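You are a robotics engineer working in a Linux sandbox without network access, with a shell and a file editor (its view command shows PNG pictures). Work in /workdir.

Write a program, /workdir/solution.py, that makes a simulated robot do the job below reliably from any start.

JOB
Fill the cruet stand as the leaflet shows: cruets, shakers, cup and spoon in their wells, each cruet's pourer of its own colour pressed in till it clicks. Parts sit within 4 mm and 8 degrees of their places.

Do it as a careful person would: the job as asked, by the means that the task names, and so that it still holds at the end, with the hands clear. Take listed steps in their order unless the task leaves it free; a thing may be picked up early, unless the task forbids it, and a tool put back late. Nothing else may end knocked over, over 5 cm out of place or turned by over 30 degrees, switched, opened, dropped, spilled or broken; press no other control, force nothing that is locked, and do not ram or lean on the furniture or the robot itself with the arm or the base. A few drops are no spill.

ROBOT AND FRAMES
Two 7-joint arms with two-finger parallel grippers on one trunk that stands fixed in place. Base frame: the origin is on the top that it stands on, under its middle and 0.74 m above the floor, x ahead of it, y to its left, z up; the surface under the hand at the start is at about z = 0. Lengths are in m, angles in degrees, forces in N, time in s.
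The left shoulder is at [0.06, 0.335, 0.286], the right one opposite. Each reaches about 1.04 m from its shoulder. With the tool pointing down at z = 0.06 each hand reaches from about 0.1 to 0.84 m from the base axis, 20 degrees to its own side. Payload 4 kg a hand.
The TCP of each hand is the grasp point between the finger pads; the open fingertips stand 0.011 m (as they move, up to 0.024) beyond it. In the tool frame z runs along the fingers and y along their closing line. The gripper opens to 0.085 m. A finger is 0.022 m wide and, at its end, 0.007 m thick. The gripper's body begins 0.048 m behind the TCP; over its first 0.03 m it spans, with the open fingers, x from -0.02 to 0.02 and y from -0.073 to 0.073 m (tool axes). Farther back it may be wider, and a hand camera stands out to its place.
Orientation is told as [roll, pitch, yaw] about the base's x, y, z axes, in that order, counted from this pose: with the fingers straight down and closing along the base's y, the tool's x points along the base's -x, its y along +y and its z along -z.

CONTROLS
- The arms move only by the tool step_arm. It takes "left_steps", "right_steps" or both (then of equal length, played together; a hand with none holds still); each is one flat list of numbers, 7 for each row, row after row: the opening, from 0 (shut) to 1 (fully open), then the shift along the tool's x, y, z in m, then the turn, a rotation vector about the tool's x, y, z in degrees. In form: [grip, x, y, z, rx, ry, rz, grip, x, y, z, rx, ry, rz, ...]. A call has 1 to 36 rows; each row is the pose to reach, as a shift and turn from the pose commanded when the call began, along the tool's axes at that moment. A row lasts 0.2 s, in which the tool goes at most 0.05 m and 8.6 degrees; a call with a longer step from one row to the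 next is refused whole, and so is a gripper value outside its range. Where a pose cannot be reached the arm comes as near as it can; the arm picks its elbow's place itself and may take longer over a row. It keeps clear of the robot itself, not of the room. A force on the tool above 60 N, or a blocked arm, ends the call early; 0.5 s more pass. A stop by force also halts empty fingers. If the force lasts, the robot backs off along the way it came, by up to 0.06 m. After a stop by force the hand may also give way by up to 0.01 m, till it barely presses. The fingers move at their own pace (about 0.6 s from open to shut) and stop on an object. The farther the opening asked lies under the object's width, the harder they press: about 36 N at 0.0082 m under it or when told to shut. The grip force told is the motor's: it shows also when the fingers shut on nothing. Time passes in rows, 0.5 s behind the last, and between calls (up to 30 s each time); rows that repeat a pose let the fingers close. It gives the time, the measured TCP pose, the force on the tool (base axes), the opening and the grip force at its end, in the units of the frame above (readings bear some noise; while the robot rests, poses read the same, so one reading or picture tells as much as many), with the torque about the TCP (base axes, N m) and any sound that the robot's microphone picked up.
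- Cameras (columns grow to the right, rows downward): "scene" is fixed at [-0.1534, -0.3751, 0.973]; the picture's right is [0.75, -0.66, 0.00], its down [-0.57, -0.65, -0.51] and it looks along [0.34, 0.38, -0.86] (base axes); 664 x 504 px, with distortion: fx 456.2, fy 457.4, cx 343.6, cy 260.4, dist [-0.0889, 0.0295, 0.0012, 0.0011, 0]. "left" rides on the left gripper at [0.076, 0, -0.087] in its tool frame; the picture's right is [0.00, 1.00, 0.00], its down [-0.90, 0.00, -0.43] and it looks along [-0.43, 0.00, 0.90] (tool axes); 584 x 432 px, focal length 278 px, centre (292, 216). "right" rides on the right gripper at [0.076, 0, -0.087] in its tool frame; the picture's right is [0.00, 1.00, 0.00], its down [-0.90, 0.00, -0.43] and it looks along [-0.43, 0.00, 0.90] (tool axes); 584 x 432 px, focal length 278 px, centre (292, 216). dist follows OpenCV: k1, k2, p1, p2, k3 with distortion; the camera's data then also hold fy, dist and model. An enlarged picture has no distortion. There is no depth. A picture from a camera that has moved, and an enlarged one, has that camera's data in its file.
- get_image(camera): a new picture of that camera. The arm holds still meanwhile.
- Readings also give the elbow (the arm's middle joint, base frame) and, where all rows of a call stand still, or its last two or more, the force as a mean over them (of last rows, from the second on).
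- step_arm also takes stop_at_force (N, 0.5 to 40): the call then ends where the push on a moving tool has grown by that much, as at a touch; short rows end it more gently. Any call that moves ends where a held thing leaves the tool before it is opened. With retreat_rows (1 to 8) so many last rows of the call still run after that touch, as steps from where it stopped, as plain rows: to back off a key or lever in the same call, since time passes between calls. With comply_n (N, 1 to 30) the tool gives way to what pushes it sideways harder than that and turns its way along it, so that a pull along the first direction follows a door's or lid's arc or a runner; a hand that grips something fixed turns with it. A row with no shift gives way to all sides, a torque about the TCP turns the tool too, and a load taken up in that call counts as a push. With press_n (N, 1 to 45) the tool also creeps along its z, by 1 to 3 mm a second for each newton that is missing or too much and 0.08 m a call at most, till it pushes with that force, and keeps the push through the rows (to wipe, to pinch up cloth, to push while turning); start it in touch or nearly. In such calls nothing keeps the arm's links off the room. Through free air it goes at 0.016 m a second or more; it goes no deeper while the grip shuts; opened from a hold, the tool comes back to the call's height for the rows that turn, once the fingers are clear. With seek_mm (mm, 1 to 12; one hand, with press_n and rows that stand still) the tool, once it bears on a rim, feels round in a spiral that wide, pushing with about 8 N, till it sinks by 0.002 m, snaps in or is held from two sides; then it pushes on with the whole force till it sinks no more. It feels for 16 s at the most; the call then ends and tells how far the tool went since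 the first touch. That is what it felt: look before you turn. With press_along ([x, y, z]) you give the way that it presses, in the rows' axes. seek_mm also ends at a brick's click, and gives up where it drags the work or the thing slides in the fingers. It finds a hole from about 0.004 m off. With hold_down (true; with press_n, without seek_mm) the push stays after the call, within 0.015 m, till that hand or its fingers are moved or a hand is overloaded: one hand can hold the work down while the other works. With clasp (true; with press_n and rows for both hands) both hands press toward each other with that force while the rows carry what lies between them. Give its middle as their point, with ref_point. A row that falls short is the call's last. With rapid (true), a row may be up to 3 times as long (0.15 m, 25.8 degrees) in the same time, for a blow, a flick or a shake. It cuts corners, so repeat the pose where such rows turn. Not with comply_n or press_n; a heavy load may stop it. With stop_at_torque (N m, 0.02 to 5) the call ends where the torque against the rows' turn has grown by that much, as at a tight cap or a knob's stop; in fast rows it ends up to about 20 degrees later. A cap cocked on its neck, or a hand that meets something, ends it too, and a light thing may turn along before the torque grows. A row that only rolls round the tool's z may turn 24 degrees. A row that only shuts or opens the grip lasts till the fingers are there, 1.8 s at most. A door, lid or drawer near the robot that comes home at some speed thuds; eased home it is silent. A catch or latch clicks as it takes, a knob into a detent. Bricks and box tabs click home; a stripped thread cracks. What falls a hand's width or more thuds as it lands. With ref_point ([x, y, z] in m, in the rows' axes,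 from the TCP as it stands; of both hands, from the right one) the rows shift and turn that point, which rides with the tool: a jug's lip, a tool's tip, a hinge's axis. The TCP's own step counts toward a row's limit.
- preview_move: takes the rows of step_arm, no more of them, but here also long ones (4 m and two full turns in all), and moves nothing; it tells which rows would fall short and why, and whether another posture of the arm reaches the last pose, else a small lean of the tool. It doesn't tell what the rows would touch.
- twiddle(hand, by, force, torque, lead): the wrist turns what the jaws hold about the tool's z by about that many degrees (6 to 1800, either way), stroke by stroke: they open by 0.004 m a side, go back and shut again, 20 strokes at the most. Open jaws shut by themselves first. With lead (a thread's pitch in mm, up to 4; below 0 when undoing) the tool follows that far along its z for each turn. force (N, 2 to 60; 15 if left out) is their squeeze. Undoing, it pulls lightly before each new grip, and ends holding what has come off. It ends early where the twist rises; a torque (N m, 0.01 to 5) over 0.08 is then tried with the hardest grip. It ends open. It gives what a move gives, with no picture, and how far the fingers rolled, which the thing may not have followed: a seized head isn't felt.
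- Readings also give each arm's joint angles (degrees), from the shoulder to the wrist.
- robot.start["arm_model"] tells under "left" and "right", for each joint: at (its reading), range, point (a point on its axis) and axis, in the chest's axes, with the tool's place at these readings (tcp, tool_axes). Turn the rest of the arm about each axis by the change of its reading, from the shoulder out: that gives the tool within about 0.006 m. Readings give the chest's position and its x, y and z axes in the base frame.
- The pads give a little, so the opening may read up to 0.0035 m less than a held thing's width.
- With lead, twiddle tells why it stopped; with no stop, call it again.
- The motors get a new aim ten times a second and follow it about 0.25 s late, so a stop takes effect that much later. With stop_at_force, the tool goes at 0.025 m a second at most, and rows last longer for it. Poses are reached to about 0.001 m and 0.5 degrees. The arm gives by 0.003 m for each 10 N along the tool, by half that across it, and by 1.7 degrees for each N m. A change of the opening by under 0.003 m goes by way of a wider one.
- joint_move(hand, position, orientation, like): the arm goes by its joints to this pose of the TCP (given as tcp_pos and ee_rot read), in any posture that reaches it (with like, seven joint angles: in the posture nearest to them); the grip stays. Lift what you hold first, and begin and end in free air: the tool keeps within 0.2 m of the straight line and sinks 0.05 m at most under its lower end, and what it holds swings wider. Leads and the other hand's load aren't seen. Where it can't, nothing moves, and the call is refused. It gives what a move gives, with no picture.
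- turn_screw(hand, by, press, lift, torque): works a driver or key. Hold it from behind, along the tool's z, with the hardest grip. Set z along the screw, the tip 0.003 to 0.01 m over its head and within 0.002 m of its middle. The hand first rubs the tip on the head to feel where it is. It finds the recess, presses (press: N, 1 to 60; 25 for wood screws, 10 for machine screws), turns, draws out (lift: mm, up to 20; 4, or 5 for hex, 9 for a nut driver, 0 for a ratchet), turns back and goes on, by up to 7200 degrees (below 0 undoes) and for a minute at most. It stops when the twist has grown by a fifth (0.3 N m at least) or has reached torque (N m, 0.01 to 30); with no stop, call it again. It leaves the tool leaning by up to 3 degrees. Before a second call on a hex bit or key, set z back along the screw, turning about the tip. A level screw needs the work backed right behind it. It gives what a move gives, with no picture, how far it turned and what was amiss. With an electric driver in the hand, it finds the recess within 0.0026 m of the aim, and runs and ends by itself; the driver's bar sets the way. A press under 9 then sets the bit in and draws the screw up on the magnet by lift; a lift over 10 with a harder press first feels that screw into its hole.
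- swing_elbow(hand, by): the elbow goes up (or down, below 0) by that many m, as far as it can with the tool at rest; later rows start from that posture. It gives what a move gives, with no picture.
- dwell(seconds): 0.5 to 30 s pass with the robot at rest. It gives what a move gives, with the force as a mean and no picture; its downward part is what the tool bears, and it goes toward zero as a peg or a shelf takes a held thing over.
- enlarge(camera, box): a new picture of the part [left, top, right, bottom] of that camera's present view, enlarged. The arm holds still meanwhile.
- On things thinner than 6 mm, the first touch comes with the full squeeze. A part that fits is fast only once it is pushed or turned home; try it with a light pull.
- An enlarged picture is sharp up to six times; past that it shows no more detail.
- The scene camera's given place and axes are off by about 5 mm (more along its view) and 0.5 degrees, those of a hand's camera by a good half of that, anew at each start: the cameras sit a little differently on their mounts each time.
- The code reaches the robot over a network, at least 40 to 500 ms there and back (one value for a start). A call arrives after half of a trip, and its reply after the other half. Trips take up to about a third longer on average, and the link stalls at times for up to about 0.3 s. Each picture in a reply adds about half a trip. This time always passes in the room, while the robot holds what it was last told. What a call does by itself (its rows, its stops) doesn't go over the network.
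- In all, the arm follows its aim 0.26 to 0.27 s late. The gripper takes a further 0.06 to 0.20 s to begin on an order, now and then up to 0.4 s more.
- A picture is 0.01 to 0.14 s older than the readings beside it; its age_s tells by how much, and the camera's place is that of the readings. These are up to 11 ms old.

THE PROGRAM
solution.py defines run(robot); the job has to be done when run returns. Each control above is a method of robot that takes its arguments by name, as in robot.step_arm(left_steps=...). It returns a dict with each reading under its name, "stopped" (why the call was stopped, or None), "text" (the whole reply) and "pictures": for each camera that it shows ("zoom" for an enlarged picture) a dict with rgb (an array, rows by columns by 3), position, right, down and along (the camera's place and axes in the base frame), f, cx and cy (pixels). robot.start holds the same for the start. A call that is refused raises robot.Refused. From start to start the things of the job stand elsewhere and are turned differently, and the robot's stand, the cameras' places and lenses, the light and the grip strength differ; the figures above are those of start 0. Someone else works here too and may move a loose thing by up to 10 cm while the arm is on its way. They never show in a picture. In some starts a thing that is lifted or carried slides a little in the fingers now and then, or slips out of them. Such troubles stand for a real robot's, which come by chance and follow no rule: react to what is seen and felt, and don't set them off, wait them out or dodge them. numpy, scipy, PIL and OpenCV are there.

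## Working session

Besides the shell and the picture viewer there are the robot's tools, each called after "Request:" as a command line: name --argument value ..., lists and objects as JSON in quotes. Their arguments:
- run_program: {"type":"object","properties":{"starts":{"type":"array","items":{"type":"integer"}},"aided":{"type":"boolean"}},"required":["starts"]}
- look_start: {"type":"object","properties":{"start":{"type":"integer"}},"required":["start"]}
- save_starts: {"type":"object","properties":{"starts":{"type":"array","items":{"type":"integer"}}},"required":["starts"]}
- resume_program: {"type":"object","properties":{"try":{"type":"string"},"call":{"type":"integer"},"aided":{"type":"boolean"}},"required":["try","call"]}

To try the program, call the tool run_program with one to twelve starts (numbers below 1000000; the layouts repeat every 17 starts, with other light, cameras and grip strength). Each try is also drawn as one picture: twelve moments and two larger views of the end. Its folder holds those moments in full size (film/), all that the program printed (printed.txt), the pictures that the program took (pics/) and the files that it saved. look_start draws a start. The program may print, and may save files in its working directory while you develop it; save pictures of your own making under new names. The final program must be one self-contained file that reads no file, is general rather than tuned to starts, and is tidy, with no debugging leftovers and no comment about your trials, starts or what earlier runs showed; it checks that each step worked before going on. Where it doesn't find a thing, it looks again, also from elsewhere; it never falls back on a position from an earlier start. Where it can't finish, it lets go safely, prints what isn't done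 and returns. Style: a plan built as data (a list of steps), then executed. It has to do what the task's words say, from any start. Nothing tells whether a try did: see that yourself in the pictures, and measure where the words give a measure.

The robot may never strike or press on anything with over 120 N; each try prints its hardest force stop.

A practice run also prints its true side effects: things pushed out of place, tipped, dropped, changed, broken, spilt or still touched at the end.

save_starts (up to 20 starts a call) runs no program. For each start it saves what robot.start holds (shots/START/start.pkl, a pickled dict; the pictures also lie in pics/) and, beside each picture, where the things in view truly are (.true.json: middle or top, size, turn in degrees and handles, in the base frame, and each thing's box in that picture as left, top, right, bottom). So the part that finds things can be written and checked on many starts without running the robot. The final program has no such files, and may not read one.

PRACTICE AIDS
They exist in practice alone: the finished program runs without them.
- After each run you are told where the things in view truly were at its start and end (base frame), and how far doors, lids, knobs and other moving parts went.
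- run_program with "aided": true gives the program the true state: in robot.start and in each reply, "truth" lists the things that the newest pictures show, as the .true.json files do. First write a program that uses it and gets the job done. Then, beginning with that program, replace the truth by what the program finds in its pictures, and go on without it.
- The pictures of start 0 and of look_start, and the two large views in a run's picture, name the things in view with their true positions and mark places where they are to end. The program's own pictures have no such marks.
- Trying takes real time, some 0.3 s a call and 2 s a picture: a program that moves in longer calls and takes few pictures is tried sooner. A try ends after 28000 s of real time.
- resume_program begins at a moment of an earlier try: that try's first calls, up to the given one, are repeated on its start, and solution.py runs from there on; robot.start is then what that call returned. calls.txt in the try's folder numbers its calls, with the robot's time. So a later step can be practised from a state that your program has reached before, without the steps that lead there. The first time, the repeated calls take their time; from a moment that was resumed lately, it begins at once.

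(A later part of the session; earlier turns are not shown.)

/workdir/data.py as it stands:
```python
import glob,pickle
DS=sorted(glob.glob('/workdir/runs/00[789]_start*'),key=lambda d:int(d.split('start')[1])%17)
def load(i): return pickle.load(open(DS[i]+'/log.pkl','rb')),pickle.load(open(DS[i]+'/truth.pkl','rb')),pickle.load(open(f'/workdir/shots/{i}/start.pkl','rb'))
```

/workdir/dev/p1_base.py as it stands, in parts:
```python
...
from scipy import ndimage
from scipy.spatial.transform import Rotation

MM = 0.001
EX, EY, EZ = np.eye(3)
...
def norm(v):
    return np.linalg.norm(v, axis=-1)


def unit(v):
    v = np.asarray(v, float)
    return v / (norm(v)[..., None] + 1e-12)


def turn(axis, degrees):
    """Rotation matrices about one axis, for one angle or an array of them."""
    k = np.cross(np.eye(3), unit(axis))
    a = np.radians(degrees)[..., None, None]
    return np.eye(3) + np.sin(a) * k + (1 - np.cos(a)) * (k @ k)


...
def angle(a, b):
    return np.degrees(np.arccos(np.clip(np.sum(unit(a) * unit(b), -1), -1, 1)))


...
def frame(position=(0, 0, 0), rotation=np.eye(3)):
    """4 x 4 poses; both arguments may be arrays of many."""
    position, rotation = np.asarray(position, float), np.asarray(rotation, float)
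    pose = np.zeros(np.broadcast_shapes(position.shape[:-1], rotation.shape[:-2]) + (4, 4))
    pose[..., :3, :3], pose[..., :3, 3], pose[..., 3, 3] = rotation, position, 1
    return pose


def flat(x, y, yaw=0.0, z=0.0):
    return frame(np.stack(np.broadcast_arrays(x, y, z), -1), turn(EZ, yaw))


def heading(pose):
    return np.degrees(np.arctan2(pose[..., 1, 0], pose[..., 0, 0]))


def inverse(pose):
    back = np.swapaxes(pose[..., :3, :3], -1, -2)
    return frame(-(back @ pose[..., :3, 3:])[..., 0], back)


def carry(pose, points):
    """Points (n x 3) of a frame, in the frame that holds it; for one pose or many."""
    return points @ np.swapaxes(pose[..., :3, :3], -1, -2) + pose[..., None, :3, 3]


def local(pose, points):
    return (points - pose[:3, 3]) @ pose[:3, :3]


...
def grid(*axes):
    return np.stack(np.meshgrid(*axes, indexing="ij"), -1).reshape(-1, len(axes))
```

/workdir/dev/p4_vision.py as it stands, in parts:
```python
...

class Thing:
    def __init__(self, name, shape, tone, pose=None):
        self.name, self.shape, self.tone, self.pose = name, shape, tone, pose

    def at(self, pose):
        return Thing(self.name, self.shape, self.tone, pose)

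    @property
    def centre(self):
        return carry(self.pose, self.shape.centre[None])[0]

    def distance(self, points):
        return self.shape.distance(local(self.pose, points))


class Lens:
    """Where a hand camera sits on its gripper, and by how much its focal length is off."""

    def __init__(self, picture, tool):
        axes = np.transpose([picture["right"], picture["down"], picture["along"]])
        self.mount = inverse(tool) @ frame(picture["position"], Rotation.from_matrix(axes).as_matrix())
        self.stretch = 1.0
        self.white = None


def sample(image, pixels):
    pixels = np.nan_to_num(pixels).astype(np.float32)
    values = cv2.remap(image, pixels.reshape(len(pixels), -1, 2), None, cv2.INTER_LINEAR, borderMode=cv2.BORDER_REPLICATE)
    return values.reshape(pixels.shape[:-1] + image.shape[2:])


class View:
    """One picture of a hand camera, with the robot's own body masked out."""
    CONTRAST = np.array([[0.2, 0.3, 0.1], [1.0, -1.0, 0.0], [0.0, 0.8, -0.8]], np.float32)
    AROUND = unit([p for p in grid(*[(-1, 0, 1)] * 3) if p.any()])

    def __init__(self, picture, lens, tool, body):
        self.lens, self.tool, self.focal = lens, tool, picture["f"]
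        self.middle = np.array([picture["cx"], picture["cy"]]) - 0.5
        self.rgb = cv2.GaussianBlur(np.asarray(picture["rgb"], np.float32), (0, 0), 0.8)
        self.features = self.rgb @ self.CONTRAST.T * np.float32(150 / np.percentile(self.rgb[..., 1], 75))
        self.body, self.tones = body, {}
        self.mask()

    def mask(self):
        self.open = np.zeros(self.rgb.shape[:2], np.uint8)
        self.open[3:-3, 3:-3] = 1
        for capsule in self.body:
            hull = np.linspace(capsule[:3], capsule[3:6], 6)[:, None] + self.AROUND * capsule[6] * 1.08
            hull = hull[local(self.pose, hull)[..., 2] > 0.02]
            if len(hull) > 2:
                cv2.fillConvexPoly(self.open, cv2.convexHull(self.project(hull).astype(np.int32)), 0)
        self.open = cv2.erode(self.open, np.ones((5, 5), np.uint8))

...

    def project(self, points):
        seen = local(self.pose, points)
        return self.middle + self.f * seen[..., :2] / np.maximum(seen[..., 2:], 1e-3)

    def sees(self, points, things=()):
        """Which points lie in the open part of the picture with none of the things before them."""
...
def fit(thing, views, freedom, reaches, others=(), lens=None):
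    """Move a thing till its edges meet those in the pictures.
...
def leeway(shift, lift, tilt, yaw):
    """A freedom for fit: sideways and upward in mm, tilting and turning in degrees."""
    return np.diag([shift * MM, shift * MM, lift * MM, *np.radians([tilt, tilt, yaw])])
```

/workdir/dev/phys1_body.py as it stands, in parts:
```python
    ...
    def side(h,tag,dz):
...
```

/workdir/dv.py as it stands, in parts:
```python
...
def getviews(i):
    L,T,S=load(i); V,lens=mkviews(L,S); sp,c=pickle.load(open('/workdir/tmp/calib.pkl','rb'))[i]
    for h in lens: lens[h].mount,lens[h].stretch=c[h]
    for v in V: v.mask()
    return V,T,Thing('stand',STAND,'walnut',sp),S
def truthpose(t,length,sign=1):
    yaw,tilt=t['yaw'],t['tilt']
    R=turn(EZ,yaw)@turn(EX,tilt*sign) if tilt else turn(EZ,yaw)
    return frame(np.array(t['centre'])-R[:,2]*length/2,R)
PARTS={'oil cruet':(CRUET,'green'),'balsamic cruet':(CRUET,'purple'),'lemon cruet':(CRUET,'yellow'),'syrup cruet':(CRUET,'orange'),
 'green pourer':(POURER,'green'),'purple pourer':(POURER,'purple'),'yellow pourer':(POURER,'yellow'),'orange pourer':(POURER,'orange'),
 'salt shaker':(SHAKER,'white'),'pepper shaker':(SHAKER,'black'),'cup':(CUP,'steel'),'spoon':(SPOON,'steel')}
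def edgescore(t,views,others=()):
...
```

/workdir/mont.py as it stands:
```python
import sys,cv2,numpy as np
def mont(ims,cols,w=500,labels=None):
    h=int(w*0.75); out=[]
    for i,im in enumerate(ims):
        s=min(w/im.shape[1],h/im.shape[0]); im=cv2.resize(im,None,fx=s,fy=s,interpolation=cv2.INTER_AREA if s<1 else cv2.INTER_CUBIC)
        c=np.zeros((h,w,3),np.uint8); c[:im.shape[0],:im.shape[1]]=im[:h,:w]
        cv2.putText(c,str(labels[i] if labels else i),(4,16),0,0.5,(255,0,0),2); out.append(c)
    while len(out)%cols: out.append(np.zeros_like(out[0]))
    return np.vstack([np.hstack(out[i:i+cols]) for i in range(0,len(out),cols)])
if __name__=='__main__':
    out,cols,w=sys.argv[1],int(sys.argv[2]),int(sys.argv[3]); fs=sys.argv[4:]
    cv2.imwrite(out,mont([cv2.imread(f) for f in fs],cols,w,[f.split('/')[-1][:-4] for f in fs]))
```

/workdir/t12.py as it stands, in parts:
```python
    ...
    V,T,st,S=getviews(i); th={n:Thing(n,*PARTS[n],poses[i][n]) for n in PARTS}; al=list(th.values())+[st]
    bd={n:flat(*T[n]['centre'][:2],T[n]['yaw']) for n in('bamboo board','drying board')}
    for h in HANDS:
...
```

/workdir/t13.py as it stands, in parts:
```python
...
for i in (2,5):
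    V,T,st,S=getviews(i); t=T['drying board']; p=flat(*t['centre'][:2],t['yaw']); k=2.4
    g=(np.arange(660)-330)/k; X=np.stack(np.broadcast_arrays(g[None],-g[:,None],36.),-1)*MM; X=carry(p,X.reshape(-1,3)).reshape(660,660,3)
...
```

View /workdir/tmp/a.png

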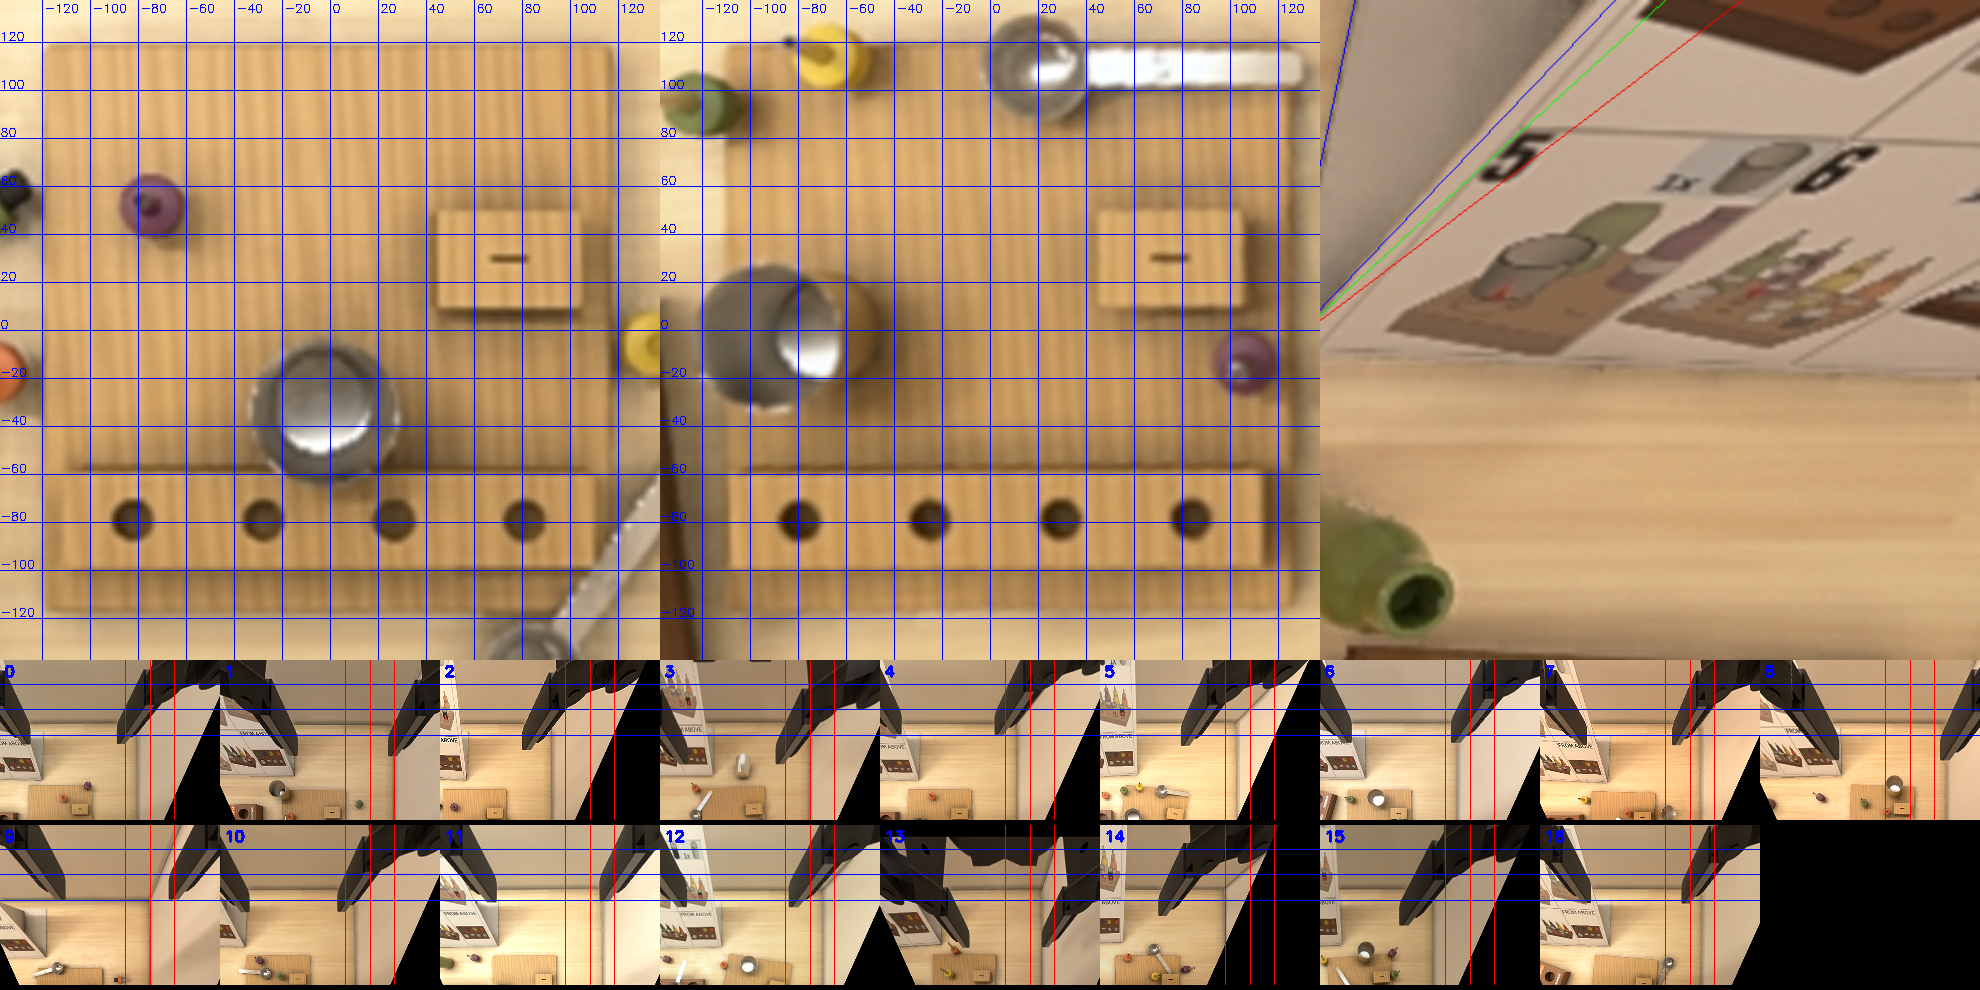

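```bash
cd /workdir
cat > dev/p2_shapes.py <<'E'


# ---------------------------------------------------------------- shapes (given in mm)
# An outline is an array (n, 3, 3): for each point its place, its tangent and its outward side.
# A patch is an array (n, 2, 3): points of a surface and their normals.

def ring(count):
    return turn(EZ, np.arange(count) * 360 / count) @ EX


def circle(x, y, z, radius, side=1):
    out = ring(int(np.clip(1.6 * radius, 8, 40)))
    return np.stack([(out * radius + [x, y, z]) * MM, np.cross(EZ, out), side * out], 1)


def line(a, b, out, spacing=8):
    a, b = np.array(a, float), np.array(b, float)
    count = max(2, round(norm(b - a) / spacing))
    places = a + (b - a) * ((np.arange(count) + 0.5) / count)[:, None]
    return np.stack(np.broadcast_arrays(places * MM, unit(b - a), np.array(out, float)), 1)


def rectangle(x0, x1, y0, y1, z, spacing=8):
    return np.vstack([line((x0, y0, z), (x1, y0, z), -EY, spacing), line((x0, y1, z), (x1, y1, z), EY, spacing),
                      line((x0, y0, z), (x0, y1, z), -EX, spacing), line((x1, y0, z), (x1, y1, z), EX, spacing)])


def patch(places, normals):
    return np.stack(np.broadcast_arrays(np.asarray(places) * MM, np.asarray(normals, float)), 1)


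def disc(z, radius):
    return patch(np.vstack([ring(3) * radius * 0.3, ring(9) * radius * 0.8]) + EZ * z, EZ)


def moved(pose, marks):
    """An outline or a patch of a frame, in the frame that holds it."""
    marks = marks @ pose[:3, :3].T
    marks[:, 0] += pose[:3, 3]
    return marks


def beyond(*gaps):
    """Signed distance to a box or cylinder, from the gaps along its own axes."""
    outside = np.sqrt(sum(np.maximum(g, 0) ** 2 for g in gaps))
    return outside + np.minimum(np.maximum.reduce(gaps), 0)


class Shape:
    """A solid, known by its signed distance, points on its skin, and its edges."""

    def __init__(self, skin, edges):
        self.skin, self.edges = skin, edges
        self.centre = (skin.min(0) + skin.max(0)) / 2
        self.reach = norm(skin - self.centre).max()

    def contains(self, p):
        return self.distance(p) < -0.3 * MM

    def outline(self, eye):
        return self.edges


class Blocks(Shape):
    """Boxes (x0, x1, y0, y1, z0, z1) with upright holes (x, y, radius, floor) in the last one's top."""

    def __init__(self, boxes, holes=(), edges=()):
        top = boxes[-1][5]
        spans = np.reshape(boxes, (-1, 3, 2)) * MM
        self.middles, self.halves = spans.mean(2), (spans[..., 1] - spans[..., 0]) / 2
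        self.holes = np.reshape(holes, (-1, 4)) * MM
        super().__init__(np.vstack([grid(*span) for span in spans]), np.vstack(
            [rectangle(*box[:4], box[5]) for box in boxes] + [circle(x, y, top, r, -1) for x, y, r, _ in holes]
            + list(edges)))

    def distance(self, p):
        gap = np.minimum.reduce([beyond(*np.moveaxis(np.abs(p - m) - h, -1, 0))
                                 for m, h in zip(self.middles, self.halves)])
        inside = gap < 0
        if inside.any() and len(self.holes):
            p = p[inside][:, None]
            room = np.minimum(self.holes[:, 2] - norm(p[..., :2] - self.holes[:, :2]), p[..., 2] - self.holes[:, 3])
            gap[inside] = np.maximum(gap[inside], room.max(1))
        return gap


class Easel(Shape):
    """A sheet that leans back on a prop; its face is towards -y."""

    def __init__(self, half_width, half_depth, ridge, height):
        feet = [(x, y, 0) for x in (-half_width, half_width) for y in (-half_depth, half_depth)]
        tops = [(x, ridge, height) for x in (-half_width, half_width)]
        super().__init__(np.array(feet + tops) * MM, np.vstack(
            [line(feet[0], feet[2], -EY), line(feet[0], tops[0], -EX), line(feet[2], tops[1], EX)]))
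        self.planes = ConvexHull(self.skin).equations
        self.face = patch([np.add((x, -half_depth, 0), np.array([0, ridge + half_depth, height]) * up)
                           for x in np.linspace(15 - half_width, half_width - 15, 14) for up in (0.03, 0.2, 0.4)],
                          unit([0, -height, ridge + half_depth]))

    def distance(self, p):
        return (p @ self.planes[:, :3].T + self.planes[:, 3]).max(-1)


class Round(Shape):
    """A turned shape: a profile of (height, radius) and its sharp rims (height, radius, side)."""

    def __init__(self, profile, rims):
        self.z, self.r = np.transpose(profile) * MM
        self.height = self.z[-1] - self.z[0]
        self.levels = np.arange(self.z[0] + MM, self.z[-1], self.height / 26)
        heights = np.union1d(self.z, self.levels[2::5])
        skin = ring(12) * self.radius(heights)[:, None, None] + EZ * heights[:, None, None]
        super().__init__(skin.reshape(-1, 3), np.vstack([circle(0, 0, *rim) for rim in rims]))

    def radius(self, z):
        return np.interp(z, self.z, self.r, left=0, right=0)

    def slope(self, z):
        return (np.interp(z + 0.3 * MM, self.z, self.r) - np.interp(z - 0.3 * MM, self.z, self.r)) / (0.6 * MM)

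    def band(self, *heights):
        """The patch all round at these heights."""
        return np.vstack([patch(ring(8) * self.radius(z * MM) / MM + EZ * z, unit(ring(8) - EZ * self.slope(z * MM)))
                          for z in heights])

    def distance(self, p):
        rho, z = np.hypot(p[..., 0], p[..., 1]), p[..., 2]
        return np.minimum.reduce([
            beyond(rho - np.interp(z, [z0, z1], [r0, r1]), np.maximum(z0 - z, z - z1))
            for z0, z1, r0, r1 in zip(self.z, self.z[1:], self.r, self.r[1:]) if z1 - z0 > MM])

    def contains(self, p):
        return np.hypot(p[..., 0], p[..., 1]) < self.radius(p[..., 2]) - 0.15 * MM

    def outline(self, eye):
        z = self.levels[::int(np.clip(0.9 / (norm(unit(eye)[:2]) + 1e-6), 1, 6))]
        r, slope = self.radius(z), self.slope(z)
        cosine = (r + slope * (eye[2] - z)) / (norm(eye[:2]) + 1e-9)
        z, r, slope, cosine = (np.tile(v[np.abs(cosine) < 0.97], 2) for v in (z, r, slope, cosine))
        a = np.arctan2(eye[1], eye[0]) + np.arccos(cosine) * np.repeat([1, -1], len(z) // 2)
        out = np.stack([np.cos(a), np.sin(a), 0 * a], 1)
        places = out * r[:, None] + EZ * z[:, None]
        normals = unit(out - EZ * slope[:, None])
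        return np.vstack([np.stack([places, unit(np.cross(normals, eye - places)), normals], 1), self.edges])


class Spoon(Shape):
    """The handle runs along z from its tip; the bowl opens towards -y."""

    def __init__(self):
        self.bowl = Round([(-16.5, 8), (-13, 14), (-7, 19.5), (0, 22.5)], [(0, 22.5, 1)])
        self.seat = frame(np.array([0, -1.5, 110.5]) * MM, turn(EX, 90))
        self.handle = Blocks([(-7, 7, -1, 1, 0, 88)])
        spine = [(0, 0, z) for z in range(6, 88, 8)]
        self.face = np.vstack([patch(spine, -EY), patch(spine[::2], EY), moved(self.seat, disc(0, 21)),
                               moved(self.seat, self.bowl.band(-15))])
        super().__init__(
            np.vstack([grid([-7, 7], [-1, 1], np.linspace(0, 88, 9)) * MM, carry(self.seat, self.bowl.skin[::2])]),
            np.vstack([line((-7, -1, 3), (-7, -1, 87), -EX, 3.5), line((7, -1, 3), (7, -1, 87), EX, 3.5),
                       line((-5, -1, 0), (5, -1, 0), -EZ, 2)]))

    def distance(self, p):
        return np.minimum(self.handle.distance(p), self.bowl.distance(local(self.seat, p)))

    def contains(self, p):
        return (self.handle.distance(p) < -0.8 * MM) | self.bowl.contains(local(self.seat, p))

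    def outline(self, eye):
        return np.vstack([self.edges, moved(self.seat, self.bowl.outline(local(self.seat, eye)))])


STAND_TOP, WELL_FLOOR = 38, 14
WELLS = {"oil cruet": (-100.5, 42, 23), "balsamic cruet": (-33.5, 42, 23), "lemon cruet": (33.5, 42, 23),
         "syrup cruet": (100.5, 42, 23), "salt shaker": (36, -30, 18.5), "pepper shaker": (100, -30, 18.5),
         "cup": (-94, -36, 26.6)}
SLOT = (-26, -30)
STAND = Blocks([(-135, 135, -75, 75, 0, STAND_TOP)], [(*well, WELL_FLOOR) for well in WELLS.values()],
               [rectangle(SLOT[0] - 8, SLOT[0] + 8, SLOT[1] - 2, SLOT[1] + 2, STAND_TOP, 4)])
BOARD = Blocks([(-125, 125, -125, 125, 0, 12)])
DRYING_BOARD = Blocks([(-125, 125, -125, 125, 0, 12), (45, 105, 10, 50, 12, 36), (-112, 112, -100, -58, 12, 36)],
                      [(x, -79, 8.7, 12) for x in (-81.5, -27.2, 27.2, 81.5)])
LEAFLET = Easel(210, 96.5, 35, 265)
CRUET = Round([(0, 19), (3, 22), (79, 22), (88, 20.3), (98, 15.7), (104, 13.1), (118, 13.1)],
              [(118, 13.0, 1), (118, 8.6, -1), (0, 19, 1), (3, 22, 1)])
POURER = Round([(0, 5.3), (3, 7.7), (13.99, 7.7), (14, 13.5), (26, 13.1), (28, 11), (30, 4.8), (58, 3)],
               [(14, 13.5, 1), (26, 13.1, 1), (58, 3, 1), (0, 5.3, 1)])
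SHAKER = Round([(0, 15.3), (2, 17.4), (65, 17.5), (67.5, 14), (69, 7)], [(2, 17.4, 1), (55, 17.5, 1), (65, 17.5, 1)])
CUP = Round([(0, 21.3), (2, 23.4), (56, 28.8)], [(56, 28.6, 1), (1, 22.6, 1)])
SPOON = Spoon()
E
sed -i 's/^from scipy.spatial.transform import Rotation/from scipy.spatial import ConvexHull\nfrom scipy.spatial.transform import Rotation/' dev/p1_base.py
python3 - <<'E'
s=open('/workdir/dev/p4_vision.py').read()
a=s.index("class Thing:"); b=s.index("def sample(")
s=s[:a]+'''class Thing:
    """A shape with patches of known tone (the first is the most telling) and, once found, a pose."""

    def __init__(self, name, shape, paint, pose=None):
        self.name, self.shape, self.paint, self.pose = name, shape, paint, pose

    def at(self, pose):
        return Thing(self.name, self.shape, self.paint, pose)

    @property
    def centre(self):
        return carry(self.pose, self.shape.centre[None])[0]

    @property
    def skin(self):
        return carry(self.pose, self.shape.skin)

    def distance(self, points):
        return self.shape.distance(local(self.pose, points))


# A tone is a band of colours from dark to bright, each as log(red / green), log(green / blue) and
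# log(green) less those of the stand's wood, and the band's spread in the first two.
TONES = {
    "table": ((-0.12, 0.01, 0.0), (-0.24, -0.15, 0.95), 0.015, 0.035),
    "bamboo": ((-0.05, 0.19, -0.3), (-0.11, 0.04, 0.65), 0.012, 0.04),
    "walnut": ((0.07, 0.16, -0.8), (-0.05, -0.1, 0.35), 0.015, 0.06),
    "green": ((-0.36, 0.24, -0.45), (-0.36, 0.1, 0.4), 0.04, 0.1),
    "purple": ((0.12, -0.48, -0.9), (0.02, -0.4, 0.2), 0.06, 0.08),
    "yellow": ((-0.12, 0.72, 0.0), (-0.16, 0.52, 0.85), 0.025, 0.15),
    "orange": ((0.28, 0.44, -0.35), (0.17, 0.12, 0.4), 0.03, 0.11),
    "steel": ((-0.17, -0.12, -0.5), (-0.37, -0.38, 1.1), 0.015, 0.07),
    "white": ((-0.22, -0.17, 0.25), (-0.33, -0.31, 1.0), 0.015, 0.04),
    "black": ((-0.17, -0.08, -1.1), (-0.2, -0.1, -0.1), 0.02, 0.15),
}
BACKGROUND = {"table": 2.0, "bamboo": 1.0, "walnut": 1.0}
TONE_CELL, TONE_LOW, TONE_CELLS = np.array([0.0125, 0.025, 0.08]), np.array([-0.3, -0.4, 2.9]), (104, 88, 36)


def colour(rgb):
    logs = np.log(rgb + 8)
    return np.stack([logs[..., 0] - logs[..., 1], logs[..., 1] - logs[..., 2], logs[..., 1]], -1)


def tone_cells(rgb):
    cells = ((colour(rgb) - TONE_LOW) / TONE_CELL).astype(int)
    return np.ravel_multi_index(np.moveaxis(cells, -1, 0), TONE_CELLS, mode="clip")


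class Lens:
    """A hand camera: where it sits on its gripper, how far its focal length is off, and how it shows colours."""

    def __init__(self, picture, tool):
        axes = np.transpose([picture["right"], picture["down"], picture["along"]])
        self.mount = inverse(tool) @ frame(picture["position"], Rotation.from_matrix(axes).as_matrix())
        self.stretch = 1.0
        self.palette = {}

    def balance(self, wood, doubt=1.0):
        """Tabulate how likely each colour is each tone, given the colour that the stand's wood has here."""
        random, counts = np.random.default_rng(0), {}
        for name, (dark, bright, red_spread, blue_spread) in TONES.items():
            share, (red, blue, light) = random.random((60000, 1)), random.normal(size=(3, 60000)) * doubt
            blue *= blue_spread
            band = wood + dark + share * np.subtract(bright, dark)
            red, blue, green = (band + np.column_stack([red * red_spread + 0.3 * blue, blue, 0.06 * light])).T
            rgb = np.clip(np.exp(np.column_stack([green + red, green, green - blue])) - 8, 0, 255)
            cells = np.bincount(tone_cells(rgb), minlength=np.prod(TONE_CELLS)).reshape(TONE_CELLS)
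            counts[name] = ndimage.gaussian_filter(cells.astype(np.float32), 0.8).ravel()
        for name, count in counts.items():
            rivals = sum(counts[rival] * weight for rival, weight in BACKGROUND.items() if rival != name)
            self.palette[name] = count / (count + rivals + 0.3)


'''+s[b:]
s=s.replace("self.body, self.tones = body, {}","self.body, self.cells = body, tone_cells(self.rgb)")
s=s.replace('''    def project(self, points):''','''    def tone(self, name):
        return self.lens.palette[name][self.cells]

    def project(self, points):''')
open('/workdir/dev/p4_vision.py','w').write(s)
E
cat > dev/p5_find.py <<'E'


# ---------------------------------------------------------------- finding things

TABLE = (np.array([0.0, -0.8]), np.array([0.76, 0.8]))
UPRIGHT = np.eye(3)[None]


def leaning(tilts, step=15, roll=0):
    """Attitudes whose z leans by these angles, to every side; at no roll their -y looks upward."""
    return np.vstack([turn(EZ, np.arange(0, 360, step)) @ turn(EX, -tilt) @ turn(EZ, roll) for tilt in tilts])


def attitudes(shape):
    """Groups of attitudes that a loose thing may rest in."""
    if shape is SPOON:
        return [leaning((62, 76, 88, 104), 7.5), leaning((80, 92), 7.5, 180)]
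    groups = [UPRIGHT, leaning((90,)), leaning((20,), 30), leaning((45, 68), 20)]
    return groups + [turn(EX, 180)[None]] * (shape is not POURER)


def support(thing, views, others):
    """How well the pictures bear out the thing's edges and its tones, from 0 to 1."""
    edges, tones = np.zeros(2), np.zeros(2)
    for view in views:
        _, pixels, normals, density = view.outline(thing, others)
        if len(pixels) < 5:
            continue
        middles = pixels[:, None] + normals[:, None] * (np.maximum(0.6 * MM * density, 0.8)[:, None] * [-1, 0, 1])[..., None]
        across, along = (norm(sample(view.features, middles + way[:, None]) - sample(view.features, middles - way[:, None]))
                         for way in (normals, normals[:, ::-1] * [1, -1]))
        edges += density.mean() * np.array([np.clip((across - along) / (across + 8), 0, 1).max(1).sum(), len(pixels)])
        for tone, marks in thing.paint:
            places, outward = moved(thing.pose, marks).transpose(1, 0, 2)
            facing = np.maximum(np.sum(outward * unit(view.pose[:3, 3] - places), 1), 0) ** 2
            facing *= density.mean() * view.sees(places + 0.5 * MM * outward, [thing, *others])
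            tones += [facing @ view.lens.palette[tone][view.cell_at(places)], facing.sum()]
    return edges[0] / (edges[1] + 5000) * (0.2 + 0.8 * tones[0] / (tones[1] + 300))


class Votes:
    """For a lattice of points: in what share of the pictures each shows a tone."""

    def __init__(self, views, tones, region, heights, step, covered=()):
        self.low, self.step = np.append(region[0], heights[0]), step
        size = tuple(int(n) for n in (region[1] - region[0]) / step + 1)
        totals = np.zeros((len(heights), size[1], size[0], len(tones) + 1), np.float32)
        for view in views:
            free = view.open.copy()
            for thing in covered:
                view.paint_over(free, thing.skin)
            layers = np.dstack([view.tone(tone) * free for tone in tones] + [free]).astype(np.float32)
            layers = cv2.GaussianBlur(layers, (0, 0), 0.3 * step * view.f / max(view.pose[2, 3], 0.15))
            camera = np.array([[view.f, 0, view.middle[0]], [0, view.f, view.middle[1]], [0, 0, 1]]) @ view.pose[:3, :3].T
            for total, z in zip(totals, heights):
                plane = camera @ np.column_stack([EX * step, EY * step, np.append(region[0], z) - view.pose[:3, 3]])
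                total += cv2.warpPerspective(layers, plane, size, flags=cv2.INTER_LINEAR | cv2.WARP_INVERSE_MAP)
        self.shares = {tone: (totals[..., i] / (totals[..., -1] + 0.4)).T.copy() for i, tone in enumerate(tones)}

    def at(self, tone, points):
        cells = np.rint((points - self.low) / self.step).astype(np.int32)
        return self.shares[tone].ravel()[np.ravel_multi_index(np.moveaxis(cells, -1, 0), self.shares[tone].shape, mode="clip")]

    def peaks(self, tone, size, count):
        """The middles of the clearest blots of about this size."""
        blur = size / self.step / 3
        blots = (ndimage.gaussian_filter(self.shares[tone], (blur, blur, min(blur, 1.5)))
                 - ndimage.gaussian_filter(self.shares[tone], (2.5 * blur, 2.5 * blur, 0)))
        best = blots.max(2)
        x, y = np.nonzero((best == ndimage.maximum_filter(best, int(3 * blur) | 1)) & (best > 0.04))
        order = np.argsort(-best[x, y])[:count]
        return self.low + self.step * np.column_stack([x, y, blots.argmax(2)[x, y]])[order]

    def climb(self, marks, halo, start, spins, shifts):
        """The best pose near start, of all these attitudes and shifts, and its worth."""
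        for _ in range(4):
            poses = frame(start + shifts[:, None], spins).reshape(-1, 4, 4)
            worth = sum(self.at(tone, carry(poses, points)).sum(1) for tone, points in marks)
            worth = worth / sum(len(points) for _, points in marks) - self.at(marks[0][0], carry(poses, halo)).mean(1)
            best = poses[worth.argmax()]
            if np.allclose(best[:3, 3], start):
                break
            start = best[:3, 3]
        return worth.max(), best


def halo_of(shape, gap, count=40):
    points = shape.centre + np.random.default_rng(0).uniform(-1, 1, (6000, 3)) * (shape.reach + gap)
    return points[np.argsort(np.abs(shape.distance(points) - gap))[:count]]


def find_furniture(thing, views, others):
    """The likeliest pose of a large thing that stands flat on the table, and its support."""
    tone, marks = thing.paint[0]
    places = marks[:, 0]
    low, high = thing.shape.skin.min(0) - 0.02, thing.shape.skin.max(0) + 0.02
    halo = rectangle(*np.array([low[0], high[0], low[1], high[1], places[:, 2].min()]) / MM, 30)[:, 0]
    heights = np.arange(places[:, 2].min(), places[:, 2].max() + 8 * MM, 8 * MM)
    votes = Votes(views, [tone], TABLE, heights, 8 * MM, others)
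    spins, shifts = turn(EZ, np.arange(0, 360, 6)), grid(*[np.arange(-3, 4) * 12 * MM] * 2, [0])
    found = [(0.0, None)]
    for peak in votes.peaks(tone, 0.15, 4):
        pose = votes.climb([(tone, places)], halo, peak * [1, 1, 0], spins, shifts)[1]
        pose = votes.climb([(tone, places)], halo, pose[:3, 3], spins[:5] @ turn(EZ, -12) @ pose[:3, :3], shifts / 3)[1]
        for yaw in (0, 90, 180, 270):
            turned = fit(thing.at(pose @ flat(0, 0, yaw)), views, leeway(15, 0, 0, 5), WIDE_SEARCH, others)
            found.append((support(thing.at(turned), views, others), turned))
    return max(found, key=lambda entry: entry[0])


WIDE_SEARCH = np.array([16, 12, 8, 6, 4, 3]) * MM
NEAR_SEARCH = np.array([7, 5, 3.5, 2.5, 1.5]) * MM
FINE_SEARCH = np.array([2.5, 1.5, 1, 1]) * MM


def clearance(points, things):
    """Distance from points to the table and to the things on it."""
    return np.minimum.reduce([points[..., 2]] + [thing.distance(points) for thing in things])


def settle(thing, views, others, reaches=NEAR_SEARCH):
    """Fit a loose thing to the pictures, upright on what is under it if it stands; gives support and pose."""
    pose = fit(thing, views, leeway(6, 5, 10, 10), reaches, others)
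    gap = clearance(thing.at(pose).skin, others).min()
    best = support(thing.at(pose), views, others) / (1 + (max(abs(gap) - 2 * MM, 0) / (8 * MM)) ** 2), pose
    if thing.shape is not SPOON and angle(pose[:3, 2], EZ) < 15:
        middle = thing.at(pose).centre
        column = np.append(middle[:2], 0) + EZ * np.arange(0.0001, pose[2, 3] + 8 * MM, MM)[:, None]
        blocked = np.nonzero(clearance(column, others) < 0)[0]
        standing = flat(*middle[:2], heading(pose), (blocked[-1] + 1) * MM if len(blocked) else 0)
        standing = fit(thing.at(standing), views, leeway(4, 0, 0, 0), reaches[-3:], others)
        worth = support(thing.at(standing), views, others)
        if worth > 0.92 * best[0]:
            return worth, standing
    return best


def find_part(part, views, others, region=TABLE):
    """The likely poses of a loose part with their support, the best first."""
    covered = [thing for thing in others if not isinstance(thing.shape, Blocks)]
    tones = list(dict.fromkeys(tone for tone, _ in part.paint))
    votes = Votes(views, tones, region, np.arange(2, 126, 4) * MM, 4 * MM, covered)
    depth = 1 * MM if part.shape is SPOON else 0.4 * part.shape.r.max()
    marks = [(tone, marks[:, 0] - depth * marks[:, 1]) for tone, marks in part.paint]
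    anchor = SPOON.seat[:3, 3] if part.shape is SPOON else marks[0][1].mean(0)
    marks = [(tone, points - anchor) for tone, points in marks]
    halo, shifts = halo_of(part.shape, 9 * MM) - anchor, grid(*[np.array([-12, -4, 0, 4, 12]) * MM] * 3)
    guesses = []
    for peak in votes.peaks(tones[0], 0.03, 10):
        for spins in attitudes(part.shape):
            worth, pose = votes.climb(marks, halo, peak, spins, shifts)
            guesses.append((worth, pose @ frame(-anchor)))
    guesses.sort(key=lambda guess: -guess[0])
    found = []
    for worth, pose in guesses[:16]:
        if worth > 0.35 * guesses[0][0]:
            near = [view for view in views if view.sees(part.at(pose).skin).mean() > 0.3]
            reverse = pose @ frame(anchor, turn(EX, 180)) @ frame(-anchor)
            for start in [pose] + [reverse] * bool(part.shape is not SPOON and abs(pose[2, 2]) < 0.3):
                found.append(settle(part.at(start), near, others))
    return sorted(found, key=lambda entry: -entry[0])


def all_things():
    wood = patch(grid(np.linspace(-125, 125, 9), [-68, -12, 70], [STAND_TOP]), EZ)
    bamboo = patch(grid(*[np.linspace(-112, 112, 6)] * 2, [12]), EZ)
    furniture = [Thing("stand", STAND, [("walnut", wood)]), Thing("drying board", DRYING_BOARD, [("bamboo", bamboo)]),
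                 Thing("bamboo board", BOARD, [("bamboo", bamboo)]), Thing("leaflet", LEAFLET, [("white", LEAFLET.face)])]
    parts = [Thing(name, CRUET, [(tone, CRUET.band(10, 25, 40, 76, 86, 96, 110))]) for name, tone in CRUETS.items()]
    parts += [Thing(tone + " pourer", POURER, [(tone, POURER.band(17, 22, 27, 29)), ("black", POURER.band(7))])
              for tone in CRUETS.values()]
    parts += [Thing(name, SHAKER, [("steel", disc(68, 14)), (tone, SHAKER.band(12, 30, 48))])
              for name, tone in (("pepper shaker", "black"), ("salt shaker", "white"))]
    parts += [Thing("cup", CUP, [("steel", np.vstack([disc(56, 27), disc(56, 18), CUP.band(28)]))]),
              Thing("spoon", SPOON, [("steel", SPOON.face)])]
    return furniture, parts


CRUETS = {"oil cruet": "green", "balsamic cruet": "purple", "lemon cruet": "yellow", "syrup cruet": "orange"}
E
python3 - <<'E'
s=open('/workdir/dev/p4_vision.py').read()
a=s.index("            hull = np.linspace(capsule"); b=s.index("        self.open = cv2.erode")
s=s[:a]+'''            self.paint_over(self.open, np.linspace(capsule[:3], capsule[3:6], 6)[:, None] + self.AROUND * capsule[6] * 1.08)
'''+s[b:]
s=s.replace('''    @property
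    def pose(self):
        return self.tool''','''    def paint_over(self, mask, points):
        points = points[local(self.pose, points)[..., 2] > 0.02]
        if len(points) > 2:
            cv2.fillConvexPoly(mask, cv2.convexHull(np.rint(self.project(points)).astype(np.int32)), 0)

    @property
    def pose(self):
        return self.tool''')
s=s.replace('''    def project(self, points):''','''    def cell_at(self, points):
        return tone_cells(sample(self.rgb, self.project(points)))

    def project(self, points):''')
open('/workdir/dev/p4_vision.py','w').write(s)
s=open('/workdir/dv.py').read()
s=s.replace("    for v in V: v.mask()\n","""    for v in V: v.mask()
    st=all_things()[0][0].at(sp); P=carry(sp,grid(np.linspace(-130,130,40),[-70,-12,-8,72],[38.5])*MM)
    for h in lens: lens[h].balance(np.median(np.vstack([colour(sample(v.rgb,v.project(P))[v.sees(P)]) for v in V if v.hand==h and v.tag in('survey','stand')]),0))
""").replace("return V,T,Thing('stand',STAND,'walnut',sp),S","return V,T,st,S")
open('/workdir/dv.py','w').write(s)
E
cat > t14.py <<'E'
from dv import *
ims=[]
for i,k in ((7,5),(7,1),(3,5),(4,6),(6,2),(15,6)):
    V,T,st,S=getviews(i); v=V[k]
    a=np.zeros(v.rgb.shape,np.float32); b=a.copy()
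    for n,c in (('green',(0,255,0)),('purple',(255,0,255)),('yellow',(0,255,255)),('orange',(0,120,255)),('bamboo',(90,90,90)),('walnut',(120,0,0))): a+=v.tone(n)[...,None]*c
    b=np.dstack([v.tone('white'),v.tone('steel'),v.tone('black')])*255
    ims+=[x[:330].astype(np.uint8) for x in (v.raw[...,::-1],np.clip(a,0,255),b)]
cv2.imwrite('tmp/a.png',np.vstack([np.hstack(ims[i:i+3]) for i in range(0,18,3)]))
E
python3 t14.py
```

```text
(no output)
```

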